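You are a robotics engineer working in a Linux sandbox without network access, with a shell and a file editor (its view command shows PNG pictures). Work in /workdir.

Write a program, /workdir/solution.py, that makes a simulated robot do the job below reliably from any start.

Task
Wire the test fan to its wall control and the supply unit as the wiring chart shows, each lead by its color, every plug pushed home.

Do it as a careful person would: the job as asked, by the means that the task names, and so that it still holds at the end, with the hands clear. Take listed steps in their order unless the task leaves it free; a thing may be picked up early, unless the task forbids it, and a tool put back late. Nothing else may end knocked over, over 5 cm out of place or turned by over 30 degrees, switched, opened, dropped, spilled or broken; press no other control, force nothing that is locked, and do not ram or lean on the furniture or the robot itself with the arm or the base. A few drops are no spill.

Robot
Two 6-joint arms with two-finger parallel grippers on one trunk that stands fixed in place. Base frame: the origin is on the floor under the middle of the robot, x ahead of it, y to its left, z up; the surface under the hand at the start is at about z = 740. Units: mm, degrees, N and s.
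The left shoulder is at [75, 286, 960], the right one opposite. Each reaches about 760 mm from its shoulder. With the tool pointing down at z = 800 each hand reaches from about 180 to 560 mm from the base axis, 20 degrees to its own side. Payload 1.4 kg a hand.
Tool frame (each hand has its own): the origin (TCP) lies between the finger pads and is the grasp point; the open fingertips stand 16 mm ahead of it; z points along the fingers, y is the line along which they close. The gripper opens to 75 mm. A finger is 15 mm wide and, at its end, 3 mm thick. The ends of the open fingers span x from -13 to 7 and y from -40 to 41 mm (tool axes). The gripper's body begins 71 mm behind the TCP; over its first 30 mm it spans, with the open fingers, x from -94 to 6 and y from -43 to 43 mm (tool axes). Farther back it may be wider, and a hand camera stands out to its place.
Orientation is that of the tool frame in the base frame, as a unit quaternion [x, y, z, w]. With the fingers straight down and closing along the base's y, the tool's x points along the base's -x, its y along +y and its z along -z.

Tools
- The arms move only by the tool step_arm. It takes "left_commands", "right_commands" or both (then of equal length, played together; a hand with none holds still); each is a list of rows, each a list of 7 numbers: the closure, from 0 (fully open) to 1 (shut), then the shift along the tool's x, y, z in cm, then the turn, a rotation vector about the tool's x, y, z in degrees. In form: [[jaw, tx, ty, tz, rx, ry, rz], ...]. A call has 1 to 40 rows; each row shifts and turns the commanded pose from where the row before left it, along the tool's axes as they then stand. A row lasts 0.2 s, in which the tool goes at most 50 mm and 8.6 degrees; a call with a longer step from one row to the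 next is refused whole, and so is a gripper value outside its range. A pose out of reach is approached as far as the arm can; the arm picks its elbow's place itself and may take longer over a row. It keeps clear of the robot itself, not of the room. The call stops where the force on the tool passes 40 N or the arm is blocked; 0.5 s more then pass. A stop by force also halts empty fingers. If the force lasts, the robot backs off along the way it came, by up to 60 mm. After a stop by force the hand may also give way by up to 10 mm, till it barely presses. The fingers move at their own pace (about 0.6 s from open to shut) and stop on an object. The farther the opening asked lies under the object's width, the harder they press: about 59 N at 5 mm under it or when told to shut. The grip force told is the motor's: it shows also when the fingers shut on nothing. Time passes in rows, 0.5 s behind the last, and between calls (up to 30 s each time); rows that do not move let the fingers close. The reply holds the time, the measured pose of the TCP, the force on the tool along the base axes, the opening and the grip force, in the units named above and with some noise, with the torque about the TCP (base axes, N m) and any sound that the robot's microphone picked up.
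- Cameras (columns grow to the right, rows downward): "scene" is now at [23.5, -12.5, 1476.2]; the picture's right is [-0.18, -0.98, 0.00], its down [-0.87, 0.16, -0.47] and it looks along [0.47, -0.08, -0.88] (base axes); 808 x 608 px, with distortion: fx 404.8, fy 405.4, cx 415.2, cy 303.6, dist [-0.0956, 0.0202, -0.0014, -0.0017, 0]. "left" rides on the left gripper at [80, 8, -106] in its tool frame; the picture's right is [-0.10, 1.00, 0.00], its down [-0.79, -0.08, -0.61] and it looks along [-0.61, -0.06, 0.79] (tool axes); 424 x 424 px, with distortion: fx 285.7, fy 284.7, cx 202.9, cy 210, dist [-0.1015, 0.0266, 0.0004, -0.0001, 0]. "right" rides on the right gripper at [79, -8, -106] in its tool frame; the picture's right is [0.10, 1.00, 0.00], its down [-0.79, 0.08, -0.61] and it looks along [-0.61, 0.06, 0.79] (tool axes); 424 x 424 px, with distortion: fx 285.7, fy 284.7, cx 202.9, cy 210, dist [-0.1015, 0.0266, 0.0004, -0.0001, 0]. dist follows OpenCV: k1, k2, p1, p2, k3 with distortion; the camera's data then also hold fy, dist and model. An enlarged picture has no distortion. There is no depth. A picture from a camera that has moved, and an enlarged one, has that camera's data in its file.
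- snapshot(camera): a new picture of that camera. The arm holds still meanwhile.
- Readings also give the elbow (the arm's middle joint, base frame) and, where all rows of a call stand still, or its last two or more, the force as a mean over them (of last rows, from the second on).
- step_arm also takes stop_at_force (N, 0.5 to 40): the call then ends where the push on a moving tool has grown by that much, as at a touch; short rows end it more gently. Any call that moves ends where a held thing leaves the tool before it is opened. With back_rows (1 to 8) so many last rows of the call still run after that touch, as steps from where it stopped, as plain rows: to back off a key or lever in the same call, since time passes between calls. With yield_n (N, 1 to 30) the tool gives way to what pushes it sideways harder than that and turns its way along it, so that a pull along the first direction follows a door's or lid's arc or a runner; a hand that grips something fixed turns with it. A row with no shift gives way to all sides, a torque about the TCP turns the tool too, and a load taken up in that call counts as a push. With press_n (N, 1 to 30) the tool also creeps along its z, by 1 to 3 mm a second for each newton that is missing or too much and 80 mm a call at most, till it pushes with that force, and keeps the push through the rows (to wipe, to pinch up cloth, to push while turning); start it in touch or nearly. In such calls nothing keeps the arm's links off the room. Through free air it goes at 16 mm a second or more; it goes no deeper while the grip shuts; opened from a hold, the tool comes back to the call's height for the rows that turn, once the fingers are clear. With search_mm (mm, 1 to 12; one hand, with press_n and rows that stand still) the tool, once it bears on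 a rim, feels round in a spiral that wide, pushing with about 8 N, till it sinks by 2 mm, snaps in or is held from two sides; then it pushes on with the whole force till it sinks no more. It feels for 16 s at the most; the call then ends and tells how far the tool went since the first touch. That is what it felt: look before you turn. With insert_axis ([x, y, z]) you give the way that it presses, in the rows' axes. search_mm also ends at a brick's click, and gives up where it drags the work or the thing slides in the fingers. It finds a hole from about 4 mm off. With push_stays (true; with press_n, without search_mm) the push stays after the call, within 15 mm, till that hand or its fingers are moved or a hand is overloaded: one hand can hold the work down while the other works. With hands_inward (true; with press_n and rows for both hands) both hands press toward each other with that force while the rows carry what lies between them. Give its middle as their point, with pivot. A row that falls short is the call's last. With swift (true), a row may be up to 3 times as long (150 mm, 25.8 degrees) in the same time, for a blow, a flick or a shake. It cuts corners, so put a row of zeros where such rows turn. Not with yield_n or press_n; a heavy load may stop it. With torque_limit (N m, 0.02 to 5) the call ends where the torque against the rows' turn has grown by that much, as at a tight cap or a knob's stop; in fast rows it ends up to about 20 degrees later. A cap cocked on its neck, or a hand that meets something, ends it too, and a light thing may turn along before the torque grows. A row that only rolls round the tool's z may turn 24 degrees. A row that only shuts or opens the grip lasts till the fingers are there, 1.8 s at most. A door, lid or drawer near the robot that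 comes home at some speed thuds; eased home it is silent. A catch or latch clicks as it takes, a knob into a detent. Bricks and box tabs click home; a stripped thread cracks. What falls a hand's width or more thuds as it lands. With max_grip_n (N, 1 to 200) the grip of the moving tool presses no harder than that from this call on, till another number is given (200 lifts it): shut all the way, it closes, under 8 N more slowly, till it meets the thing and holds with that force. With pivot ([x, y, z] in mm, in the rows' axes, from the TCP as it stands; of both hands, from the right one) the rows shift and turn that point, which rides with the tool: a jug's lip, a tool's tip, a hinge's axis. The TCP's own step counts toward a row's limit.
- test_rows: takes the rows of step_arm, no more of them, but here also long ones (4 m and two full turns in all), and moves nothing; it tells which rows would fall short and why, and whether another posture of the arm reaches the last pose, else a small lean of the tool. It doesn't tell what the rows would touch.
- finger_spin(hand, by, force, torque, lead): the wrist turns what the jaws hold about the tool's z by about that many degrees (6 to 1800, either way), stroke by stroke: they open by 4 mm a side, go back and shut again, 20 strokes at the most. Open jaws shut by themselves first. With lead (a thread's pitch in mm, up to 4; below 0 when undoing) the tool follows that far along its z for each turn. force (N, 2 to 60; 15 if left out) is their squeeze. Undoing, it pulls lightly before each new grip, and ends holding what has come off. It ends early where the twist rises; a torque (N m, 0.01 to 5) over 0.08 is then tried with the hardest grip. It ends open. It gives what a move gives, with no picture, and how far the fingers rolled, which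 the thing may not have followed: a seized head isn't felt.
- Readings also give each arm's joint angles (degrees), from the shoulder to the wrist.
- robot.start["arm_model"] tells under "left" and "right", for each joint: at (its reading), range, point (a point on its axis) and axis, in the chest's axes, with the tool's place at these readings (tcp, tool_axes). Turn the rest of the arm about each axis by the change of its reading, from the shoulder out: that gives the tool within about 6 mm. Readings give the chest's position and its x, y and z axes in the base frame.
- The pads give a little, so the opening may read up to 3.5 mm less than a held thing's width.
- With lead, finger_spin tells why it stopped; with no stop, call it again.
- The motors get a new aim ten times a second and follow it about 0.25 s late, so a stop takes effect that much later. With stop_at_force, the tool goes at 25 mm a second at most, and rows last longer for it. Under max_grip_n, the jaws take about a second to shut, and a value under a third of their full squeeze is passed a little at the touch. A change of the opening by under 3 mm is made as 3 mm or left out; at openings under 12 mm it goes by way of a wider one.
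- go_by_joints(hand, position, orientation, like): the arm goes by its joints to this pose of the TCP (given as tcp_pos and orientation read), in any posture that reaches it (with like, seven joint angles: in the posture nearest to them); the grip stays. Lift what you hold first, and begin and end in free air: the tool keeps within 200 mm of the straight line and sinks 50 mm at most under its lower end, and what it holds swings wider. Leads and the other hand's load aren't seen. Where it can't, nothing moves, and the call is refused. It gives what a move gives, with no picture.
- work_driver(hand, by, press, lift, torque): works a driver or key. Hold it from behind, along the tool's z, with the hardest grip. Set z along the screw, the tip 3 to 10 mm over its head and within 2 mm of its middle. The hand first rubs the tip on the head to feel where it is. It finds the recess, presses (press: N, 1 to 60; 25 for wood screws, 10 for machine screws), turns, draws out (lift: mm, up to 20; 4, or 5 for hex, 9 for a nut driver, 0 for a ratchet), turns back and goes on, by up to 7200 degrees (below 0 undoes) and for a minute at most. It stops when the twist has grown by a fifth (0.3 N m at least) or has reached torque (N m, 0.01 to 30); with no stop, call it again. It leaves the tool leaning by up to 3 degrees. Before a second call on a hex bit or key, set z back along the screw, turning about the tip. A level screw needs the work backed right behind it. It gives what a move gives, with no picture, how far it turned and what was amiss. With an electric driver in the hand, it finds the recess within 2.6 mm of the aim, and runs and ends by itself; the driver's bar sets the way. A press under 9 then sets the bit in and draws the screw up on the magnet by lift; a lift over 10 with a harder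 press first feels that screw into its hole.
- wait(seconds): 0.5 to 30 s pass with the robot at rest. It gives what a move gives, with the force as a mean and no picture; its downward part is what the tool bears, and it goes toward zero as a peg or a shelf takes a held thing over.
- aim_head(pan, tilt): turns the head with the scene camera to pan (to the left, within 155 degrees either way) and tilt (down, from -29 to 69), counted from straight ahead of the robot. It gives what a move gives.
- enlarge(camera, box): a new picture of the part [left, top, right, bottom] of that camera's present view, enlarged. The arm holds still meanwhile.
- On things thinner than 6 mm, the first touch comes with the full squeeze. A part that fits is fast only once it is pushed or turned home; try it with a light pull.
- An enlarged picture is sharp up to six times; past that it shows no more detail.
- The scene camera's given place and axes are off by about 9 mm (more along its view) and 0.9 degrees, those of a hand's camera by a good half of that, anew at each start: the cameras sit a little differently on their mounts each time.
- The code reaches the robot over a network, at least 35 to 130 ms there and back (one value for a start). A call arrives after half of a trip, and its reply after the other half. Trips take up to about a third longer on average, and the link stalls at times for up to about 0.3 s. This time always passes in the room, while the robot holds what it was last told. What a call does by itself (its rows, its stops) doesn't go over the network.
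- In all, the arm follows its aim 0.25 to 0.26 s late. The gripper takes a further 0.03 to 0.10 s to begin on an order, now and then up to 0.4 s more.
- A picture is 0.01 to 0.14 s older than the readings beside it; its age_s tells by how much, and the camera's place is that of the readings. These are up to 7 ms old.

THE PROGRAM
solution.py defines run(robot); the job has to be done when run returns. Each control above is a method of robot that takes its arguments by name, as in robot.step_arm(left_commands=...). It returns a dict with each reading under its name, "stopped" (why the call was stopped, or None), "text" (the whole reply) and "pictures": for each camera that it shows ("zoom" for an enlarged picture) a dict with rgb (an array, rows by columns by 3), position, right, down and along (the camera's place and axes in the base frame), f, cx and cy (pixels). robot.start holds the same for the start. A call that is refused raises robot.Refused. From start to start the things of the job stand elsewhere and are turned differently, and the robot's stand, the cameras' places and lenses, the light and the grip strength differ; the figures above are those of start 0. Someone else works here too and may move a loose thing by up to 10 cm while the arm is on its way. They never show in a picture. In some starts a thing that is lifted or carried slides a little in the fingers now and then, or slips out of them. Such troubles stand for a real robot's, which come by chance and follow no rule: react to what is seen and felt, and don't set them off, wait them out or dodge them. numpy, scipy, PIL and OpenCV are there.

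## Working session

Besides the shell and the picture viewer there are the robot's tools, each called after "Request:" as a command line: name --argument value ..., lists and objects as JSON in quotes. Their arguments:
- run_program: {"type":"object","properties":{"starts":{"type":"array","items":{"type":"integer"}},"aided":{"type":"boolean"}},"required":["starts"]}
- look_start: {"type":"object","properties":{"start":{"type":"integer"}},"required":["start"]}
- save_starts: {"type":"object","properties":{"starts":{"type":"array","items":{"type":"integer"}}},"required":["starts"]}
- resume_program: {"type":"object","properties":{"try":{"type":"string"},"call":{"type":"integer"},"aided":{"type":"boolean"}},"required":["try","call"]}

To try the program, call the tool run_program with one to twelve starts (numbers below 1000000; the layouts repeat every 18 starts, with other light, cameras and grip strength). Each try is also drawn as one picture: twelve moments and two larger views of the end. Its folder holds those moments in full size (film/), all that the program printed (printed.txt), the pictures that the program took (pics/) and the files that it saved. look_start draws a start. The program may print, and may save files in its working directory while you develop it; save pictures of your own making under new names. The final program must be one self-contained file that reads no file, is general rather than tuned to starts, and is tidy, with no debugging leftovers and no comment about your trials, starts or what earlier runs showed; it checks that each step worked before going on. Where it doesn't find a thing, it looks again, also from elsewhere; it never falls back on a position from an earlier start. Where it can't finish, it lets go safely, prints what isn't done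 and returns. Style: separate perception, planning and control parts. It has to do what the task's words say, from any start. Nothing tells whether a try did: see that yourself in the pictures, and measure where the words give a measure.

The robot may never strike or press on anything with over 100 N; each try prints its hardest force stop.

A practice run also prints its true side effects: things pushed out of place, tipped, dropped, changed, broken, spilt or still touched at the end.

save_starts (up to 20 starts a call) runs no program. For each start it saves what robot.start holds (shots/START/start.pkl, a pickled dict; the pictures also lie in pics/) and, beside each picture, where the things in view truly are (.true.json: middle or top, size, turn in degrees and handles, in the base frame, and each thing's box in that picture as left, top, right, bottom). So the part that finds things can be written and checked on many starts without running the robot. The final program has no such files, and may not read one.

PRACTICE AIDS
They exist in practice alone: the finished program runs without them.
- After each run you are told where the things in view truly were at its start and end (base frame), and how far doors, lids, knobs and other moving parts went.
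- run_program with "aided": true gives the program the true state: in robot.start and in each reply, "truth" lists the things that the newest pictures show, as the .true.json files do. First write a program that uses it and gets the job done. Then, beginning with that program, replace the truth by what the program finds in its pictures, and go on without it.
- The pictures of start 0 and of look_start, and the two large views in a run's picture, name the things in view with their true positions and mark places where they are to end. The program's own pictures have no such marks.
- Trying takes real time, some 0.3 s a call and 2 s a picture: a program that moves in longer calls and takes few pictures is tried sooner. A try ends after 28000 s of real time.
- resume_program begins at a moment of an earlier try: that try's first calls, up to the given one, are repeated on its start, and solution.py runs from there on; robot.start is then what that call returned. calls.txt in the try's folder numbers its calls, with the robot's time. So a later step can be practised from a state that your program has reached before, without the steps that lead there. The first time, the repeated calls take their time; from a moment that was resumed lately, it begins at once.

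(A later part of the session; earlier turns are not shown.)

```bash
cd /workdir && ls && wc -l src/*.py
```

```text
dev.py
dev2.py
exp
pics
runs
shots
solution.py
src
start0
tools.py
   89 src/base.py
   29 src/exp_common.py
  126 src/p1_geometry.py
  198 src/p2_views.py
  292 src/p3_things.py
  136 src/p4_leads.py
  145 src/p5_kinematics.py
  306 src/p6_planner.py
  105 src/p7_control.py
  146 src/p8_skills.py
 1572 total
```

```bash
cd /workdir && cat src/p1_geometry.py src/p2_views.py
```

```text
"""Wire the test fan, its wall control and the supply unit as the wiring chart shows.

Parts: geometry, perception, planning, control, job. Units are mm, degrees, N and s.
A pose is a 4 x 4 matrix. The frames used besides the robot's base and tool frames:
  bench: origin on the bench top under the leftmost socket, x into the sockets, y left, z up;
  plug:  origin in the middle of the body's front face, x along the pin;
  heel:  the tool's axes, with the origin between the fingertips' rear corners.
"""
from collections import Counter
from dataclasses import dataclass
from functools import cached_property
from itertools import islice, product

import cv2
import numpy as np
from scipy import ndimage, sparse
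from scipy.sparse.csgraph import dijkstra
from scipy.spatial import cKDTree
from scipy.spatial.transform import Rotation

# ======================================================================================
# Geometry
# ======================================================================================

HANDS = ("left", "right")
COLOURS = ("black", "blue", "red", "white", "green")
X, Y, Z = np.eye(3)

BENCH_TOP = 740.0
BENCH_FRONT, BENCH_LEFT, BENCH_RIGHT = -270.0, 200.0, -715.0
SOCKET_HEIGHT, RING_RADIUS = 44.0, 9.0
SOCKETS = np.array([[0, -y, SOCKET_HEIGHT] for y in (0, 40, 80, 170, 210, 250, 350, 390, 430, 470)])
WIRING = ("green", "white", "black", "black", "red", "blue", "blue", "white", "red", "green")
UNIT_HEIGHT, UNIT_DEPTH = 85.0, 60.0
# Centres and half sizes of the supply unit, the wall control, its knobs, the fan, its blades and its hub.
FIXTURES = np.array([[(30, -40, 42.5), (30, 64, 42.5)], [(30, -210, 42.5), (30, 64, 42.5)],
                     [(35, -210, 91), (14, 44, 6)], [(30, -410, 42.5), (30, 88, 42.5)],
                     [(30, -410, 97), (20, 95, 12)], [(30, -410, 106), (30, 30, 21)]])
CHART_SPACE, WALL_SPACE = [(250, -250, 140), (130, 450, 140)], [(0, -1020, 0), (2000, 300, 2000)]
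ROBOT_PLATE = np.array([(0, 0, 912), (157, 393, 8)])  # in the base frame
LABEL_CENTRE, LABEL_SIZE = np.array([30.0, -40.0, UNIT_HEIGHT]), (100.0, 40.0)

PIN_LENGTH, PIN_RADIUS = 14.0, 1.5
BODY_LENGTH, BODY_RADIUS = 30.0, 6.0
SLEEVE_LENGTH, SLEEVE_RADII = 11.0, (4.2, 2.8)
PLUG_TAIL = -X * (BODY_LENGTH + SLEEVE_LENGTH)
CORD_RADIUS, CORD_STEP = 2.0, 4.0
CORD_LENGTHS = {"black": 340, "blue": 340, "red": 420, "white": 520, "green": 600}

HEEL = np.array([6.0, 0.0, 16.0])
FULL_OPENING = 75.0


def unit(vector):
    vector = np.asarray(vector, float)
    return vector / np.maximum(np.linalg.norm(vector, axis=-1, keepdims=True), 1e-12)


def length(vector):
    return np.linalg.norm(vector, axis=-1)


def pose_of(position, rotation):
    pose = np.eye(4)
    pose[:3, :3], pose[:3, 3] = rotation, position
    return pose


def shift(vector):
    return pose_of(vector, np.eye(3))


def turn(rotation_vector):
    """A turn about the origin; the vector's length is the angle."""
    return pose_of(0, cv2.Rodrigues(np.radians(np.asarray(rotation_vector, float)))[0])


def turn_of(pose):
    return Rotation.from_matrix(pose[:3, :3]).as_rotvec(degrees=True)


def inverse(pose):
    return pose_of(-pose[:3, :3].T @ pose[:3, 3], pose[:3, :3].T)


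def moved(pose, points):
    return np.asarray(points, float) @ pose[:3, :3].T + pose[:3, 3]


def nudge(change, pivot=(0, 0, 0)):
    """A turn by change[3:] about the pivot, followed by a shift by change[:3]."""
    pivot = np.asarray(pivot, float)
    return shift(pivot + change[:3]) @ turn(change[3:]) @ shift(-pivot)


def heading(vector):
    return np.degrees(np.arctan2(vector[..., 1], vector[..., 0]))


def wrapped(angle):
    return (angle + 180) % 360 - 180


def level_way(yaw):
    return np.stack([np.cos(np.radians(yaw)), np.sin(np.radians(yaw)), np.zeros(np.shape(yaw))], -1)


def level_pose(position, yaw):
    """The upright pose, or poses, at these positions and with these headings."""
    pose = np.zeros(np.shape(yaw) + (4, 4)) + np.eye(4)
    pose[..., :3, 0], pose[..., :3, 1], pose[..., :3, 3] = level_way(yaw), level_way(yaw + 90), position
    return pose


def over(value, limit=0.0):
    """By how much a value passes a limit."""
    return np.maximum(value - limit, 0)


def straight_path(start, end, step_mm, step_degrees, at_least=1):
    """Evenly spaced poses after start, up to and including end."""
    way, twist = end[:3, 3] - start[:3, 3], turn_of(inverse(start) @ end)
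    count = int(np.ceil(max(at_least, length(way) / step_mm, length(twist) / step_degrees)))
    return [shift(way * k / count) @ start @ turn(twist * k / count) for k in range(1, count + 1)]


# ======================================================================================
# Perception
# ======================================================================================

class View:
    """A picture, its lens and the camera's pose in the frame that the caller works in."""

    def __init__(self, picture, pose=None):
        self.rgb = np.asarray(picture["rgb"])
        self.log = np.log(self.rgb.astype(np.float32) + 12)
        self.size = np.array(self.rgb.shape[1::-1])
        self.focus = np.array([picture["f"], picture.get("fy", picture["f"])], float)
        self.centre = np.array([picture["cx"], picture["cy"]], float)
        self.distortion = np.array(picture.get("dist", np.zeros(5)), float)
        axes = np.column_stack([picture[name] for name in ("right", "down", "along")])
        self.given_pose = pose_of(picture["position"], Rotation.from_matrix(axes).as_matrix())
        self.pose = self.given_pose if pose is None else pose
        self.local_level = cv2.blur(self.rgb.mean(2, dtype=np.float32), (41, 41)) + 20
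        self.vivids = {}

    def vivid(self, sigma):
        """The smoothed logarithm of the picture, with its colours enhanced."""
        if sigma not in self.vivids:
            image = blurred(self.log, sigma)
            self.vivids[sigma] = image + 1.5 * (image - image.mean(2, keepdims=True))
        return self.vivids[sigma]

    def even(self, sigma):
        """The smoothed picture, divided by its local brightness."""
        return blurred(self.rgb.astype(np.float32), sigma) / self.local_level[..., None]

    def project(self, points):
        local = (np.asarray(points, float) - self.pose[:3, 3]) @ self.pose[:3, :3]
        depth = np.maximum(local[..., 2], 1.0)
        x, y = np.clip(local[..., 0] / depth, -3, 3), np.clip(local[..., 1] / depth, -3, 3)
        k1, k2, p1, p2, k3 = self.distortion
        r2 = x * x + y * y
        gain = 1 + r2 * (k1 + r2 * (k2 + r2 * k3))
        bent = [x * gain + 2 * p1 * x * y + p2 * (r2 + 2 * x * x),
                y * gain + p1 * (r2 + 2 * y * y) + 2 * p2 * x * y]
        return np.stack(bent, -1) * self.focus + self.centre

    def rays(self, pixels):
        flat = ((np.asarray(pixels, float) - self.centre) / self.focus).reshape(-1, 1, 2)
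        flat = cv2.undistortPoints(flat, np.eye(3), self.distortion).reshape(-1, 2)
        return unit(np.column_stack([flat, np.ones(len(flat))]) @ self.pose[:3, :3].T)

    def at_height(self, pixels, height):
        rays = self.rays(pixels)
        return self.pose[:3, 3] + rays * (height - self.pose[2, 3]) / np.minimum(rays[:, 2:], -0.05)

    def pixels_per_mm(self, point):
        return self.focus[0] / max(moved(inverse(self.pose), point)[2], 1.0)

    def contains(self, pixels, margin=3):
        return np.all((pixels >= margin) & (pixels <= self.size - 1 - margin), axis=-1)

    def beside(self, solids):
        """A mask that is 0 on the convex solids, each given by its corners, and 1 elsewhere."""
        free = np.ones(self.rgb.shape[:2], np.float32)
        for solid in solids:
            cv2.fillConvexPoly(free, cv2.convexHull(np.rint(self.project(solid)).astype(np.int32)), 0)
        return free

    def box_around(self, points):
        """The box to enlarge for these points: the picture's shape, six times at the most."""
        pixels = self.project(points)
        low, high = pixels.min(0), pixels.max(0)
        half = np.clip(np.max((high - low) / self.size), 1 / 6, 1) * self.size / 2
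        middle = np.clip((low + high) / 2, half, self.size - half)
        return [int(round(v)) for v in (*(middle - half), *(middle + half))]


def blurred(image, sigma):
    return cv2.GaussianBlur(image, (0, 0), sigma)


def sampled(image, pixels):
    """The image's values at sub-pixel places, given as an array of any shape."""
    flat = np.asarray(pixels, np.float32).reshape(-1, 2)
    padded = np.resize(flat, (len(flat) // 256 + 1, 256, 2))
    values = cv2.remap(image, padded, None, cv2.INTER_LINEAR, borderMode=cv2.BORDER_REPLICATE)
    return values.reshape((-1,) + image.shape[2:])[:len(flat)].reshape(np.shape(pixels)[:-1] + image.shape[2:])


def grid(*axes):
    """All combinations of the axes' values; the last dimension holds the coordinates."""
    return np.stack(np.meshgrid(*axes, indexing="ij"), -1).astype(float)


def box_corners(centre, half):
    return np.asarray(centre) + grid(*[(-1, 1)] * 3).reshape(-1, 3) * half


@dataclass
class Fit:
    """The result of fit_outline; found tells for each point whether an edge lies on it."""
    values: np.ndarray
    spread: np.ndarray
    used: np.ndarray
    found: np.ndarray

    @property
    def support(self):
        return self.found.sum() / max(self.used.sum(), 1)


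def fit_outline(image, outline, values, prior, spread, reaches, faint):
    """Move a model's outline onto the image's edges by robust least squares.

    outline(values) gives the pixels, their outward normals and which of them to use. An image
    of one channel must rise outward at the edges; in a colour image any change counts.
    """
    values, spread = np.array(values, float), np.asarray(spread, float)
    for reach in reaches:
        pixels, normals, used = outline(values)
        steps = np.arange(-reach - 1, reach + 1.01, 0.25)
        profile = sampled(image, pixels[:, None] + steps[:, None] * normals[:, None])
        slope, steps = (profile[:, 8:] - profile[:, :-8]) / 2, steps[4:-4]
        slope = length(slope) / np.sqrt(3) if slope.ndim == 3 else slope
        is_peak = np.zeros(slope.shape, bool)
        is_peak[:, 1:-1] = (slope[:, 1:-1] >= slope[:, :-2]) & (slope[:, 1:-1] > slope[:, 2:])
        merit = np.sqrt(np.maximum(slope, 0)) * is_peak * np.exp(-0.5 * (steps / reach) ** 2)
        best = merit.argmax(1)
        strength = (slope * is_peak)[np.arange(len(best)), best]
        trust = used * np.clip(strength / faint - 0.5, 0, 1)
        slopes = np.column_stack([np.sum((outline(values + step)[0] - pixels) * normals, 1) / 0.01
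                                  for step in np.eye(len(values)) * 0.01])
        change, tolerance = np.zeros(len(values)), 0.25 * reach
        for _ in range(5):
            miss = steps[best] - slopes @ change
            weight = trust / (tolerance ** 2 + miss ** 2) ** 2 * tolerance ** 2
            information = slopes.T @ (slopes * weight[:, None]) + np.diag(spread ** -2.0)
            change = np.linalg.solve(information, slopes.T @ (weight * steps[best]) + (prior - values) / spread ** 2)
        values += change
    found = (trust > 0.5) & (np.abs(miss) < 2 * tolerance)
    return Fit(values, np.sqrt(np.diag(np.linalg.inv(information))), used, found)


def image_normals(view, points, tangents, outward):
    """The pixels of points on a curve, and the curve's normals there in the picture."""
    pixels = view.project(points)
    along = unit(view.project(points + 0.05 * tangents) - pixels)
    normals = along[:, ::-1] * (1, -1)
    side = np.sum((view.project(points + 0.05 * outward) - pixels) * normals, 1)
    return pixels, normals * np.where(side < 0, -1, 1)[:, None]


# ---------------------------------------- sockets -------------------------------------

RING_WAYS = np.array([[0, np.cos(a), np.sin(a)] for a in np.radians(np.arange(0, 360, 10))])


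def search_rings(view, sockets, free, reach, changes):
    """The change of the bench's pose under which most ring edges show, by a coarse search."""
    pivot = SOCKETS[sockets].mean(0)
    ys = np.arange(SOCKETS[sockets, 1].min() - reach - 12, SOCKETS[sockets, 1].max() + reach + 13)
    zs = SOCKET_HEIGHT + np.arange(-reach - 12, reach + 13)
    face = grid([0], ys, zs)[0]
    grey = blurred(view.log.mean(2), max(0.6, 0.4 * view.pixels_per_mm(pivot)))
    offsets = grid(np.arange(-12, 13), np.arange(-12, 13))
    ring = unit(offsets) * np.exp(-0.5 * (length(offsets) - RING_RADIUS) ** 2)[..., None]
    ring = (ring / length(ring).sum()).astype(np.float32)
    best_score, best_change = -np.inf, None
    for change in changes:
        pixels = view.project(moved(nudge(change, pivot), face))
        slope = np.stack(np.gradient(blurred(sampled(grey, pixels), 0.7)), -1)
        slope *= (view.contains(pixels) * sampled(free, pixels) / (length(slope) + 0.025))[..., None]
        response = sum(cv2.filter2D(slope[..., k], -1, ring[..., k]) for k in range(2))
        response = blurred(cv2.dilate(np.maximum(response, 0) ** 2, np.ones((3, 3))), 1.0)
        starts = np.rint(SOCKETS[sockets, 1] - ys[0] - reach).astype(int)
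        total = sum(response[k:k + 2 * reach + 1, 12:-12] for k in starts)
        if total.max() > best_score:
            found = np.array([reach, *np.unravel_index(total.argmax(), total.shape)]) - reach
            best_score = total.max()
            best_change = change + np.r_[turn(change[3:])[:3, :3] @ found, 0, 0, 0]
    return best_change


def fit_rings(view, sockets, free, change, spread):
    """Refine a change of the bench's pose, about the sockets' middle, on the rings' edges."""
    pivot = SOCKETS[sockets].mean(0)
    outward = np.tile(RING_WAYS, (len(sockets), 1))
    rims = np.repeat(SOCKETS[sockets], len(RING_WAYS), 0) + RING_RADIUS * outward
    scale = view.pixels_per_mm(pivot)

    def outline(values):
        pose = nudge(values[:6], pivot)
        ways = outward @ pose[:3, :3].T
        points = moved(pose, rims) + values[6] * ways
        pixels, normals = image_normals(view, points, np.cross(pose[:3, 0], ways), ways)
        return pixels, normals, view.contains(pixels) & (sampled(free, pixels) > 0.99)

    reaches = [max(2.0, mm * scale) for mm in (3.5, 2.5, 1.8, 1.2, 0.8, 0.6, 0.6)]
    grey = blurred(view.log.mean(2), max(0.7, 0.3 * scale))
    return fit_outline(grey, outline, np.r_[change, 0], 0, np.r_[spread, 0.1], reaches, 0.02)
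```

```bash
cd /workdir && cat src/p3_things.py
```

```text
def fitted_bench(sockets, fit):
    """The pose that turns coordinates of the assumed bench frame into those of the real one."""
    return inverse(nudge(fit.values[:6], SOCKETS[sockets].mean(0)))


def rings_seen(fit):
    """For each socket of a ring fit, the share of its rim that was found."""
    return fit.found.reshape(-1, len(RING_WAYS)).mean(1)


def sockets_near(socket, count):
    return sorted(np.argsort(length(SOCKETS - SOCKETS[socket]), kind="stable")[:count])


def find_sockets(view, free, reach):
    """From a whole picture of a hand camera, the correction of its pose; None if unsure."""
    sockets = np.flatnonzero(view.contains(view.project(SOCKETS), -25))
    if len(sockets) < 2:
        return None
    changes = grid(np.linspace(-0.5, 0.5, 7) * reach, [0], [0], np.linspace(-0.15, 0.15, 7) * reach, [0],
                   np.linspace(-0.1, 0.1, 3) * reach).reshape(-1, 6)
    spread = np.repeat((0.5, 0.15), 3) * reach
    fit = fit_rings(view, sockets, free, search_rings(view, sockets, free, reach, changes), spread)
    return fitted_bench(sockets, fit) if np.sum(rings_seen(fit) > 0.4) >= 2 and fit.support > 0.5 else None


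def track_sockets(view, free, sockets):
    """The small correction of a hand camera's pose that these sockets' rings ask for; None if unsure."""
    start = search_rings(view, sockets, free, 9, np.outer((0, -3, 3), np.eye(6)[0]))
    fit = fit_rings(view, sockets, free, start, [2, 4, 4, 0.5, 0.3, 0.3])
    return fitted_bench(sockets, fit) if rings_seen(fit).sum() > 0.7 and fit.support > 0.5 else None


def guess_benches(view, count=3):
    """Likely poses of the bench in the base frame, from the supply unit's yellow label."""
    cell = 4.0
    places = grid(np.arange(0, 1100, cell), np.arange(-800, 800, cell), [BENCH_TOP + UNIT_HEIGHT])[:, :, 0]
    pixels = view.project(places)
    red, green, blue = np.moveaxis(sampled(blurred(view.log, 1.0), pixels), -1, 0)
    yellow = np.minimum(red, green) - blue
    offsets = grid(np.arange(-18, 19), np.arange(-18, 19), [0])[:, :, 0] * cell
    yaws, scores = np.arange(-90, 90, 3), []
    for yaw in yaws:
        deep, wide, _ = np.moveaxis(moved(turn(-Z * yaw), offsets), -1, 0)
        in_deep, in_wide = np.abs(deep) < LABEL_SIZE[1] / 2, np.abs(wide) < LABEL_SIZE[0] / 2
        parts = [in_deep & in_wide]
        parts += [in_wide & (np.abs(side * deep - LABEL_SIZE[1] / 2 - 6) < 5) for side in (1, -1)]
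        parts += [in_deep & (np.abs(side * wide - LABEL_SIZE[0] / 2 - 7) < 6) for side in (1, -1)]
        inside, *rims = [cv2.filter2D(yellow, -1, np.float32(part / part.sum())) for part in parts]
        scores.append(inside - (np.max(rims, 0) + np.mean(rims, 0)) / 2)
    best, guesses = np.max(scores, 0) * view.contains(pixels), []
    for _ in range(count):
        at = np.unravel_index(best.argmax(), best.shape)
        yaw = yaws[np.argmax([score[at] for score in scores])]
        yaw += 180 * (abs(wrapped(yaw - heading(places[at]))) > 90)
        guesses.append(level_pose(places[at], yaw) @ shift(-LABEL_CENTRE))
        best[length(places - places[at]) < 80] = 0
    return guesses


def confirm_bench(view):
    """The correction of a guessed bench frame, from a close view of its sockets; None if they don't show."""
    sockets, middle = np.arange(len(SOCKETS)), SOCKETS.mean(0)
    sight, free = unit(middle - view.pose[:3, 3]), view.beside([])
    changes = [np.r_[moved(nudge(np.r_[sight * farther, 0, 0, yaw], LABEL_CENTRE), middle) - middle, 0, 0, yaw]
               for yaw in np.arange(-5, 5.1, 0.5) for farther in (-10, 0, 10)]
    fit = fit_rings(view, sockets, free, search_rings(view, sockets, free, 18, changes), [20, 20, 10, 0.7, 0.7, 5])
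    return fitted_bench(sockets, fit) if np.sum(rings_seen(fit) > 0.7) >= 8 else None


# ---------------------------------------- fingers -------------------------------------

# Cross-sections of a finger in the heel frame: z, how far it reaches along -x, its thickness.
FINGER_SECTIONS = np.array([(0, 10.5, 2.9), (-13, 28, 5.1), (-27.5, 40, 7.55), (-45, 62, 14.8),
                            (-67, 75, 24), (-85, 75, 27)])


def fit_camera_mount(view, opening):
    """The hand camera's pose in the heel frame, from the fingers' outline; None if unsure."""
    nominal = view.pose
    corners = np.array([(0, 0.3, 0)] + [(0, thick, z) for z, _, thick in FINGER_SECTIONS[[0, 2, 4]]])
    shares = (np.linspace(0.3, 0.7, 8), np.linspace(0.1, 0.9, 16), np.linspace(0.08, 0.9, 24))
    points = np.concatenate([a + np.outer(s, b - a) for a, b, s in zip(corners, corners[1:], shares)])
    tangents = np.repeat(unit(np.diff(corners, axis=0)), [len(s) for s in shares], 0)
    points, tangents, outward = (np.concatenate([a, a * (1, -1, 1)])
                                 for a in (points + Y * opening / 2, tangents, np.cross(X, tangents)))
    grey = blurred(view.log.mean(2), 1.0)
    offsets = grid(np.arange(-15, 16), np.arange(-15, 16), np.arange(-20, 21, 2)).reshape(-1, 3) @ nominal[:3, :3].T
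    pixels = view.project(points[::2] - offsets[:, None])
    across = image_normals(view, points, tangents, outward)[1][::2] * 1.2 * view.pixels_per_mm(np.zeros(3))
    contrast = np.clip(sampled(grey, pixels + across) - sampled(grey, pixels - across), -0.3, 0.5)
    start = offsets[np.argmax((contrast * view.contains(pixels)).sum(1))]

    def outline(values):
        view.pose = nudge(values) @ nominal
        pixels, normals = image_normals(view, points, tangents, outward)
        return pixels, normals, view.contains(pixels)

    fit = fit_outline(view.even(1.0).mean(2), outline, np.r_[start, 0, 0, 0], 0,
                      [8, 8, 8, 0.5, 0.5, 0.8], [6, 4, 3, 2, 2], 0.03)
    return nudge(fit.values) @ nominal if fit.support > 0.7 else None


def beside_fingers(view, heel, opening, margin=0.7):
    """A mask of a hand camera's picture that is 0 on the gripper and 1 elsewhere."""
    solids = [box_corners((-45, 0, -92), (45, 45, 10))]
    for side, pair in product((1, -1), zip(FINGER_SECTIONS, FINGER_SECTIONS[1:])):
        solids.append([(x, side * (opening / 2 + y), z + margin) for z, reach, thick in pair
                       for x in (0, -reach) for y in (-margin, thick + margin)])
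    return view.beside(moved(heel, solid) for solid in solids)


# ---------------------------------------- plugs and cords -----------------------------

HUES = {"red": unit([2, -1, -1]), "green": unit([-1.3, 1.8, -0.5]), "blue": unit([-1, -0.15, 1.15])}


def ramp(values, low, high):
    return np.clip((values - low) / (high - low), 0, 1).astype(np.float32)


def bare_bench(view):
    """A mask that is 1 where the view shows the bench top, clear of the units."""
    columns, rows = (np.arange(2, size, 4) for size in view.size)
    ground, eye = view.at_height(grid(columns, rows), 0), view.pose[:3, 3]
    x, y, _ = ground.T
    bare = (x > BENCH_FRONT + 4) & (x < UNIT_DEPTH) & (y > BENCH_RIGHT + 4) & (y < BENCH_LEFT - 4)
    for centre, half in FIXTURES:
        low, high = ((centre + side * (half + 1.5) - eye) / (ground - eye + 1e-9) for side in (-1, 1))
        bare &= np.maximum(np.minimum(low, high).max(1), 0) > np.maximum(low, high).min(1)
    return cv2.resize(np.float32(bare).reshape(len(columns), -1).T, tuple(view.size))


def disc(diameter):
    return cv2.getStructuringElement(cv2.MORPH_ELLIPSE, (int(diameter) // 2 * 2 + 1,) * 2)


def tints(rgb, on_bench, pixels_per_mm):
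    """For each lead's colour, how much each pixel looks like it, judged against the grey bench."""
    smooth = blurred(rgb.astype(np.float32), max(0.6, 0.35 * pixels_per_mm))
    grey, chroma = np.log(smooth.mean(2) + 12), np.log(smooth + 12)
    ground = cv2.resize(grey, None, fx=0.8 / pixels_per_mm, fy=0.8 / pixels_per_mm, interpolation=cv2.INTER_AREA)
    ground = cv2.morphologyEx(cv2.morphologyEx(ground, cv2.MORPH_CLOSE, disc(21)), cv2.MORPH_OPEN, disc(21))
    light = grey - cv2.resize(ground, grey.shape[::-1])
    chroma -= chroma.mean(2, keepdims=True)
    chroma -= np.median(chroma[on_bench | ~on_bench.any()], 0)
    strength = length(chroma) + 1e-6
    result = {colour: ramp(strength, 0.17, 0.38) * ramp(chroma @ hue / strength, 0.7, 0.88)
              for colour, hue in HUES.items()}
    plain = ramp(strength, 0.34, 0.2)
    result["white"] = plain * ramp(light, 0.03, 0.2)
    shadows = cv2.dilate(ramp(np.max(list(result.values()), 0), 0.6, 1), disc(7 * pixels_per_mm))
    dark = plain * ramp(light + 0.35 * shadows, -0.3, -0.7)
    result["black"] = cv2.morphologyEx(dark, cv2.MORPH_CLOSE, disc(4.5 * pixels_per_mm))  # across its gloss
    return result


def plug_scores(view, tint, middles, yaws):
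    """How well level plugs with these body middles and headings cover the tinted pixels."""
    axes, sight = level_way(yaws), unit(middles - view.pose[:3, 3])
    across = np.cross(axes, sight)
    overhang = np.abs(np.sum(axes * sight, 1)) / length(across) * BODY_RADIUS

    def mean(alongs, acrosses, beyond=0.0):
        along, aside = grid(alongs, acrosses).reshape(-1, 2).T
        points = (middles[:, None] + (along + beyond * overhang[:, None])[..., None] * axes[:, None]
                  + aside[:, None] * unit(across)[:, None])
        return sampled(tint, view.project(points)).mean(1)

    half = BODY_LENGTH / 2
    stripes = [mean(np.linspace(2 - half, half - 2, 5), [aside]) for aside in (-3.6, 0, 3.6)]
    body = (np.mean(stripes, 0) + np.minimum(stripes[0], stripes[2])) / 2
    sleeve = mean((-half - 4, -half - 8, -half - 13, -half - 18), (-0.8, 0.8))
    beside = mean(np.linspace(-half - 10, half, 5), (-8, 8))
    ahead = mean((half + 2, half + 5), (-4, 4), beyond=0.8)
    return 0.7 * body + 0.3 * sleeve - 0.45 * beside - 0.3 * ahead


def search_plug(view, tint, middle, reach, step, yaws):
    """The best level plug with its body's middle within reach of a place: (score, pose)."""
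    span = np.arange(-reach, reach + 0.1, step)
    tries = grid(span, span, [0], yaws).reshape(-1, 4)
    scores = plug_scores(view, tint, middle + tries[:, :3], tries[:, 3])
    best = tries[scores.argmax()]
    return scores.max(), level_pose(middle + best[:3], best[3]) @ shift(X * BODY_LENGTH / 2)


def body_middle(plug):
    return moved(plug, -X * BODY_LENGTH / 2)


PLUG_FLANKS = np.array([(x, BODY_RADIUS) for x in np.linspace(1.5 - BODY_LENGTH, -1.5, 12)]
                       + [(-BODY_LENGTH - SLEEVE_LENGTH * s, np.interp(s, (0, 1), SLEEVE_RADII))
                          for s in (0.35, 0.6, 0.85)]
                       + [(x, PIN_RADIUS) for x in (3, 6, 9, 11.5)])
PLUG_PIVOT = -X * BODY_LENGTH * 0.75
PLUG_RIM = np.radians(np.arange(-175, 180, 10))
FRONT_RIM = slice(2 * len(PLUG_FLANKS), 2 * len(PLUG_FLANKS) + len(PLUG_RIM))


def plug_outline(view, plug):
    """The flanks, the front rim and the rear rim of a plug: pixels, normals, whether they show."""
    eye = moved(inverse(plug), view.pose[:3, 3])
    near, distance = unit(eye * (0, 1, 1)), max(length(eye[1:]), 2 * BODY_RADIUS)
    xs = np.r_[np.tile(PLUG_FLANKS[:, 0], 2), np.repeat((0, -BODY_LENGTH), len(PLUG_RIM))]
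    radii = np.r_[np.tile(PLUG_FLANKS[:, 1], 2), np.full(2 * len(PLUG_RIM), BODY_RADIUS)]
    grazing = np.arccos(PLUG_FLANKS[:, 1] / distance)
    angles = np.r_[grazing, -grazing, PLUG_RIM, PLUG_RIM]
    ways = np.outer(np.cos(angles), near) + np.outer(np.sin(angles), np.cross(X, near))
    points = np.outer(xs, X) + radii[:, None] * ways
    on_rim = np.arange(len(xs)) >= FRONT_RIM.start
    end_in_view = np.where(xs == 0, eye[0] > 0, eye[0] < -BODY_LENGTH)
    rim_shows = (np.cos(angles) > BODY_RADIUS / distance) | (end_in_view & (np.abs(np.sin(angles)) > 0.65))
    to_body = (np.clip(xs, -BODY_LENGTH, 0) - xs) / (eye[0] - xs + 1e-9)
    behind_body = (to_body > 0) & (length((points + to_body[:, None] * (eye - points))[:, 1:]) < BODY_RADIUS + 0.5)
    tangents = np.where(on_rim[:, None], np.cross(X, ways), X)
    pixels, normals = image_normals(view, moved(plug, points), tangents @ plug[:3, :3].T, ways @ plug[:3, :3].T)
    return pixels, normals, np.where(on_rim, rim_shows, ~behind_body) & view.contains(pixels)


def changed_plug(plug, change):
    """A plug's pose after a change of its x, y, z, pitch and yaw."""
    return plug @ nudge(np.r_[change[:3], 0, change[3:]], PLUG_PIVOT)


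def fit_plug(view, plug, spread, free=None, start=np.zeros(5), reaches=(2.0, 1.4, 1.0, 0.7, 0.6)):
    """Refine a plug's pose on its outline; spread is that of x, y, z, pitch and yaw in its frame."""
    scale = view.pixels_per_mm(plug[:3, 3])

    def outline(values):
        pixels, normals, shows = plug_outline(view, changed_plug(plug, values))
        return pixels, normals, shows if free is None else shows & (sampled(free, pixels) > 0.99)

    fit = fit_outline(view.even(max(0.7, 0.18 * scale)), outline, start, 0, spread,
                      [max(2.0, mm * scale) for mm in reaches], 0.015)
    return changed_plug(plug, fit.values), fit


def plug_solid(plug, margin=0.5):
    """Points whose hull covers a plug's body and sleeve."""
    rings = ((0, BODY_RADIUS), (-BODY_LENGTH, BODY_RADIUS), (-BODY_LENGTH - SLEEVE_LENGTH, SLEEVE_RADII[1]))
    return moved(plug, np.concatenate([X * x + RING_WAYS * (radius + margin) for x, radius in rings]))


def edge_scores(view, free, plug, changes, width=2.5, flanks=True):
    """How well the picture's edges follow a plug's outline after each of these small changes."""
    pixels, normals, shows = plug_outline(view, plug)
    slopes = np.array([plug_outline(view, changed_plug(plug, change))[0] - pixels for change in np.eye(5)])
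    shows[:FRONT_RIM.start] &= flanks
    places = (pixels[shows] + np.tensordot(changes, slopes[:, shows], 1)).astype(np.float32)
    image = view.vivid(width / 2)
    across, along = (length(sampled(image, places + way) - sampled(image, places - way))
                     for way in (width * normals[shows], width * normals[shows, ::-1] * (1, -1)))
    return np.sum(((across - along) / (across + along + 0.1) - 0.15) * sampled(free, places), 1)


def sight_plug(view, free, colour, expected, reach, swing):
    """A lying plug near its expected pose, as a hand camera sees it; None if it isn't there.

    Its distance is judged from its size, so its height shows the error of the hand's own.
    """
    middle = body_middle(expected)
    tint = tints(view.rgb, (free * bare_bench(view)) > 0.5, view.pixels_per_mm(middle))[colour] * free
    yaws = heading(expected[:3, 0]) + np.arange(-swing, swing + 1, 4)
    score, plug = search_plug(view, tint, middle, reach, 2.0, yaws)
    for spans, counts, width in (((22, 3, 0, 6, 0.16), (23, 7, 1, 5, 9), 4), ((3, 1, 6, 2, 0.06), (7, 5, 7, 5, 7), 2.5)):
        x, y, pitch, yaw, farther = grid(*map(np.linspace, np.negative(spans), spans, counts)).reshape(-1, 5).T
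        shifts = np.outer(x, X) + np.outer(y, Y) + np.outer(farther, PLUG_PIVOT - moved(inverse(plug), view.pose[:3, 3]))
        changes = np.column_stack([shifts, pitch, yaw])
        height = moved(plug, PLUG_PIVOT + shifts)[:, 2] - BODY_RADIUS
        plug = changed_plug(plug, changes[np.argmax(edge_scores(view, free, plug, changes, width)
                                                    - (height / 10) ** 2 - (pitch / 4) ** 2)])
    plug, fit = fit_plug(view, plug, [4, 2, 2, 2, 3], free, reaches=(0.8, 0.6, 0.5, 0.5))
    return plug if score > 0.3 and fit.support > 0.55 else None


def fit_plug_in_hand(view, free, nominal, sideways):
    """The plug between the fingers, up to so far sideways of its nominal pose; None if unsure.

    The camera looks almost along the plug, so the plug's distance is judged mostly from its
    height over the fingertips, which both had on the bench.
    """
    changes = grid(np.arange(-12, 12.1, 0.6), np.arange(-sideways, sideways + 0.1, 0.4), [0],
                   np.arange(-9, 9.1, 0.6), [0]).reshape(-1, 5)
    scores = edge_scores(view, free, nominal, changes, flanks=sideways > 1)
    start = changes[np.argmax(scores - 0.5 * (changes[:, 0] / 5) ** 2 - 0.5 * (changes[:, 3] / 3) ** 2)]
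    plug, fit = fit_plug(view, nominal, [6, sideways, 0.5, 6, 1 + sideways], free, start, (0.8, 0.6, 0.4, 0.4))
    eye, middle = moved(inverse(nominal), [view.pose[:3, 3], moved(plug, PLUG_PIVOT)])
    slide = 0.8 * (eye - middle) * (-0.3 - middle[2]) / (eye[2] - middle[2])
    return shift(nominal[:3, :3] @ slide) @ plug if fit.support > 0.4 else None
```

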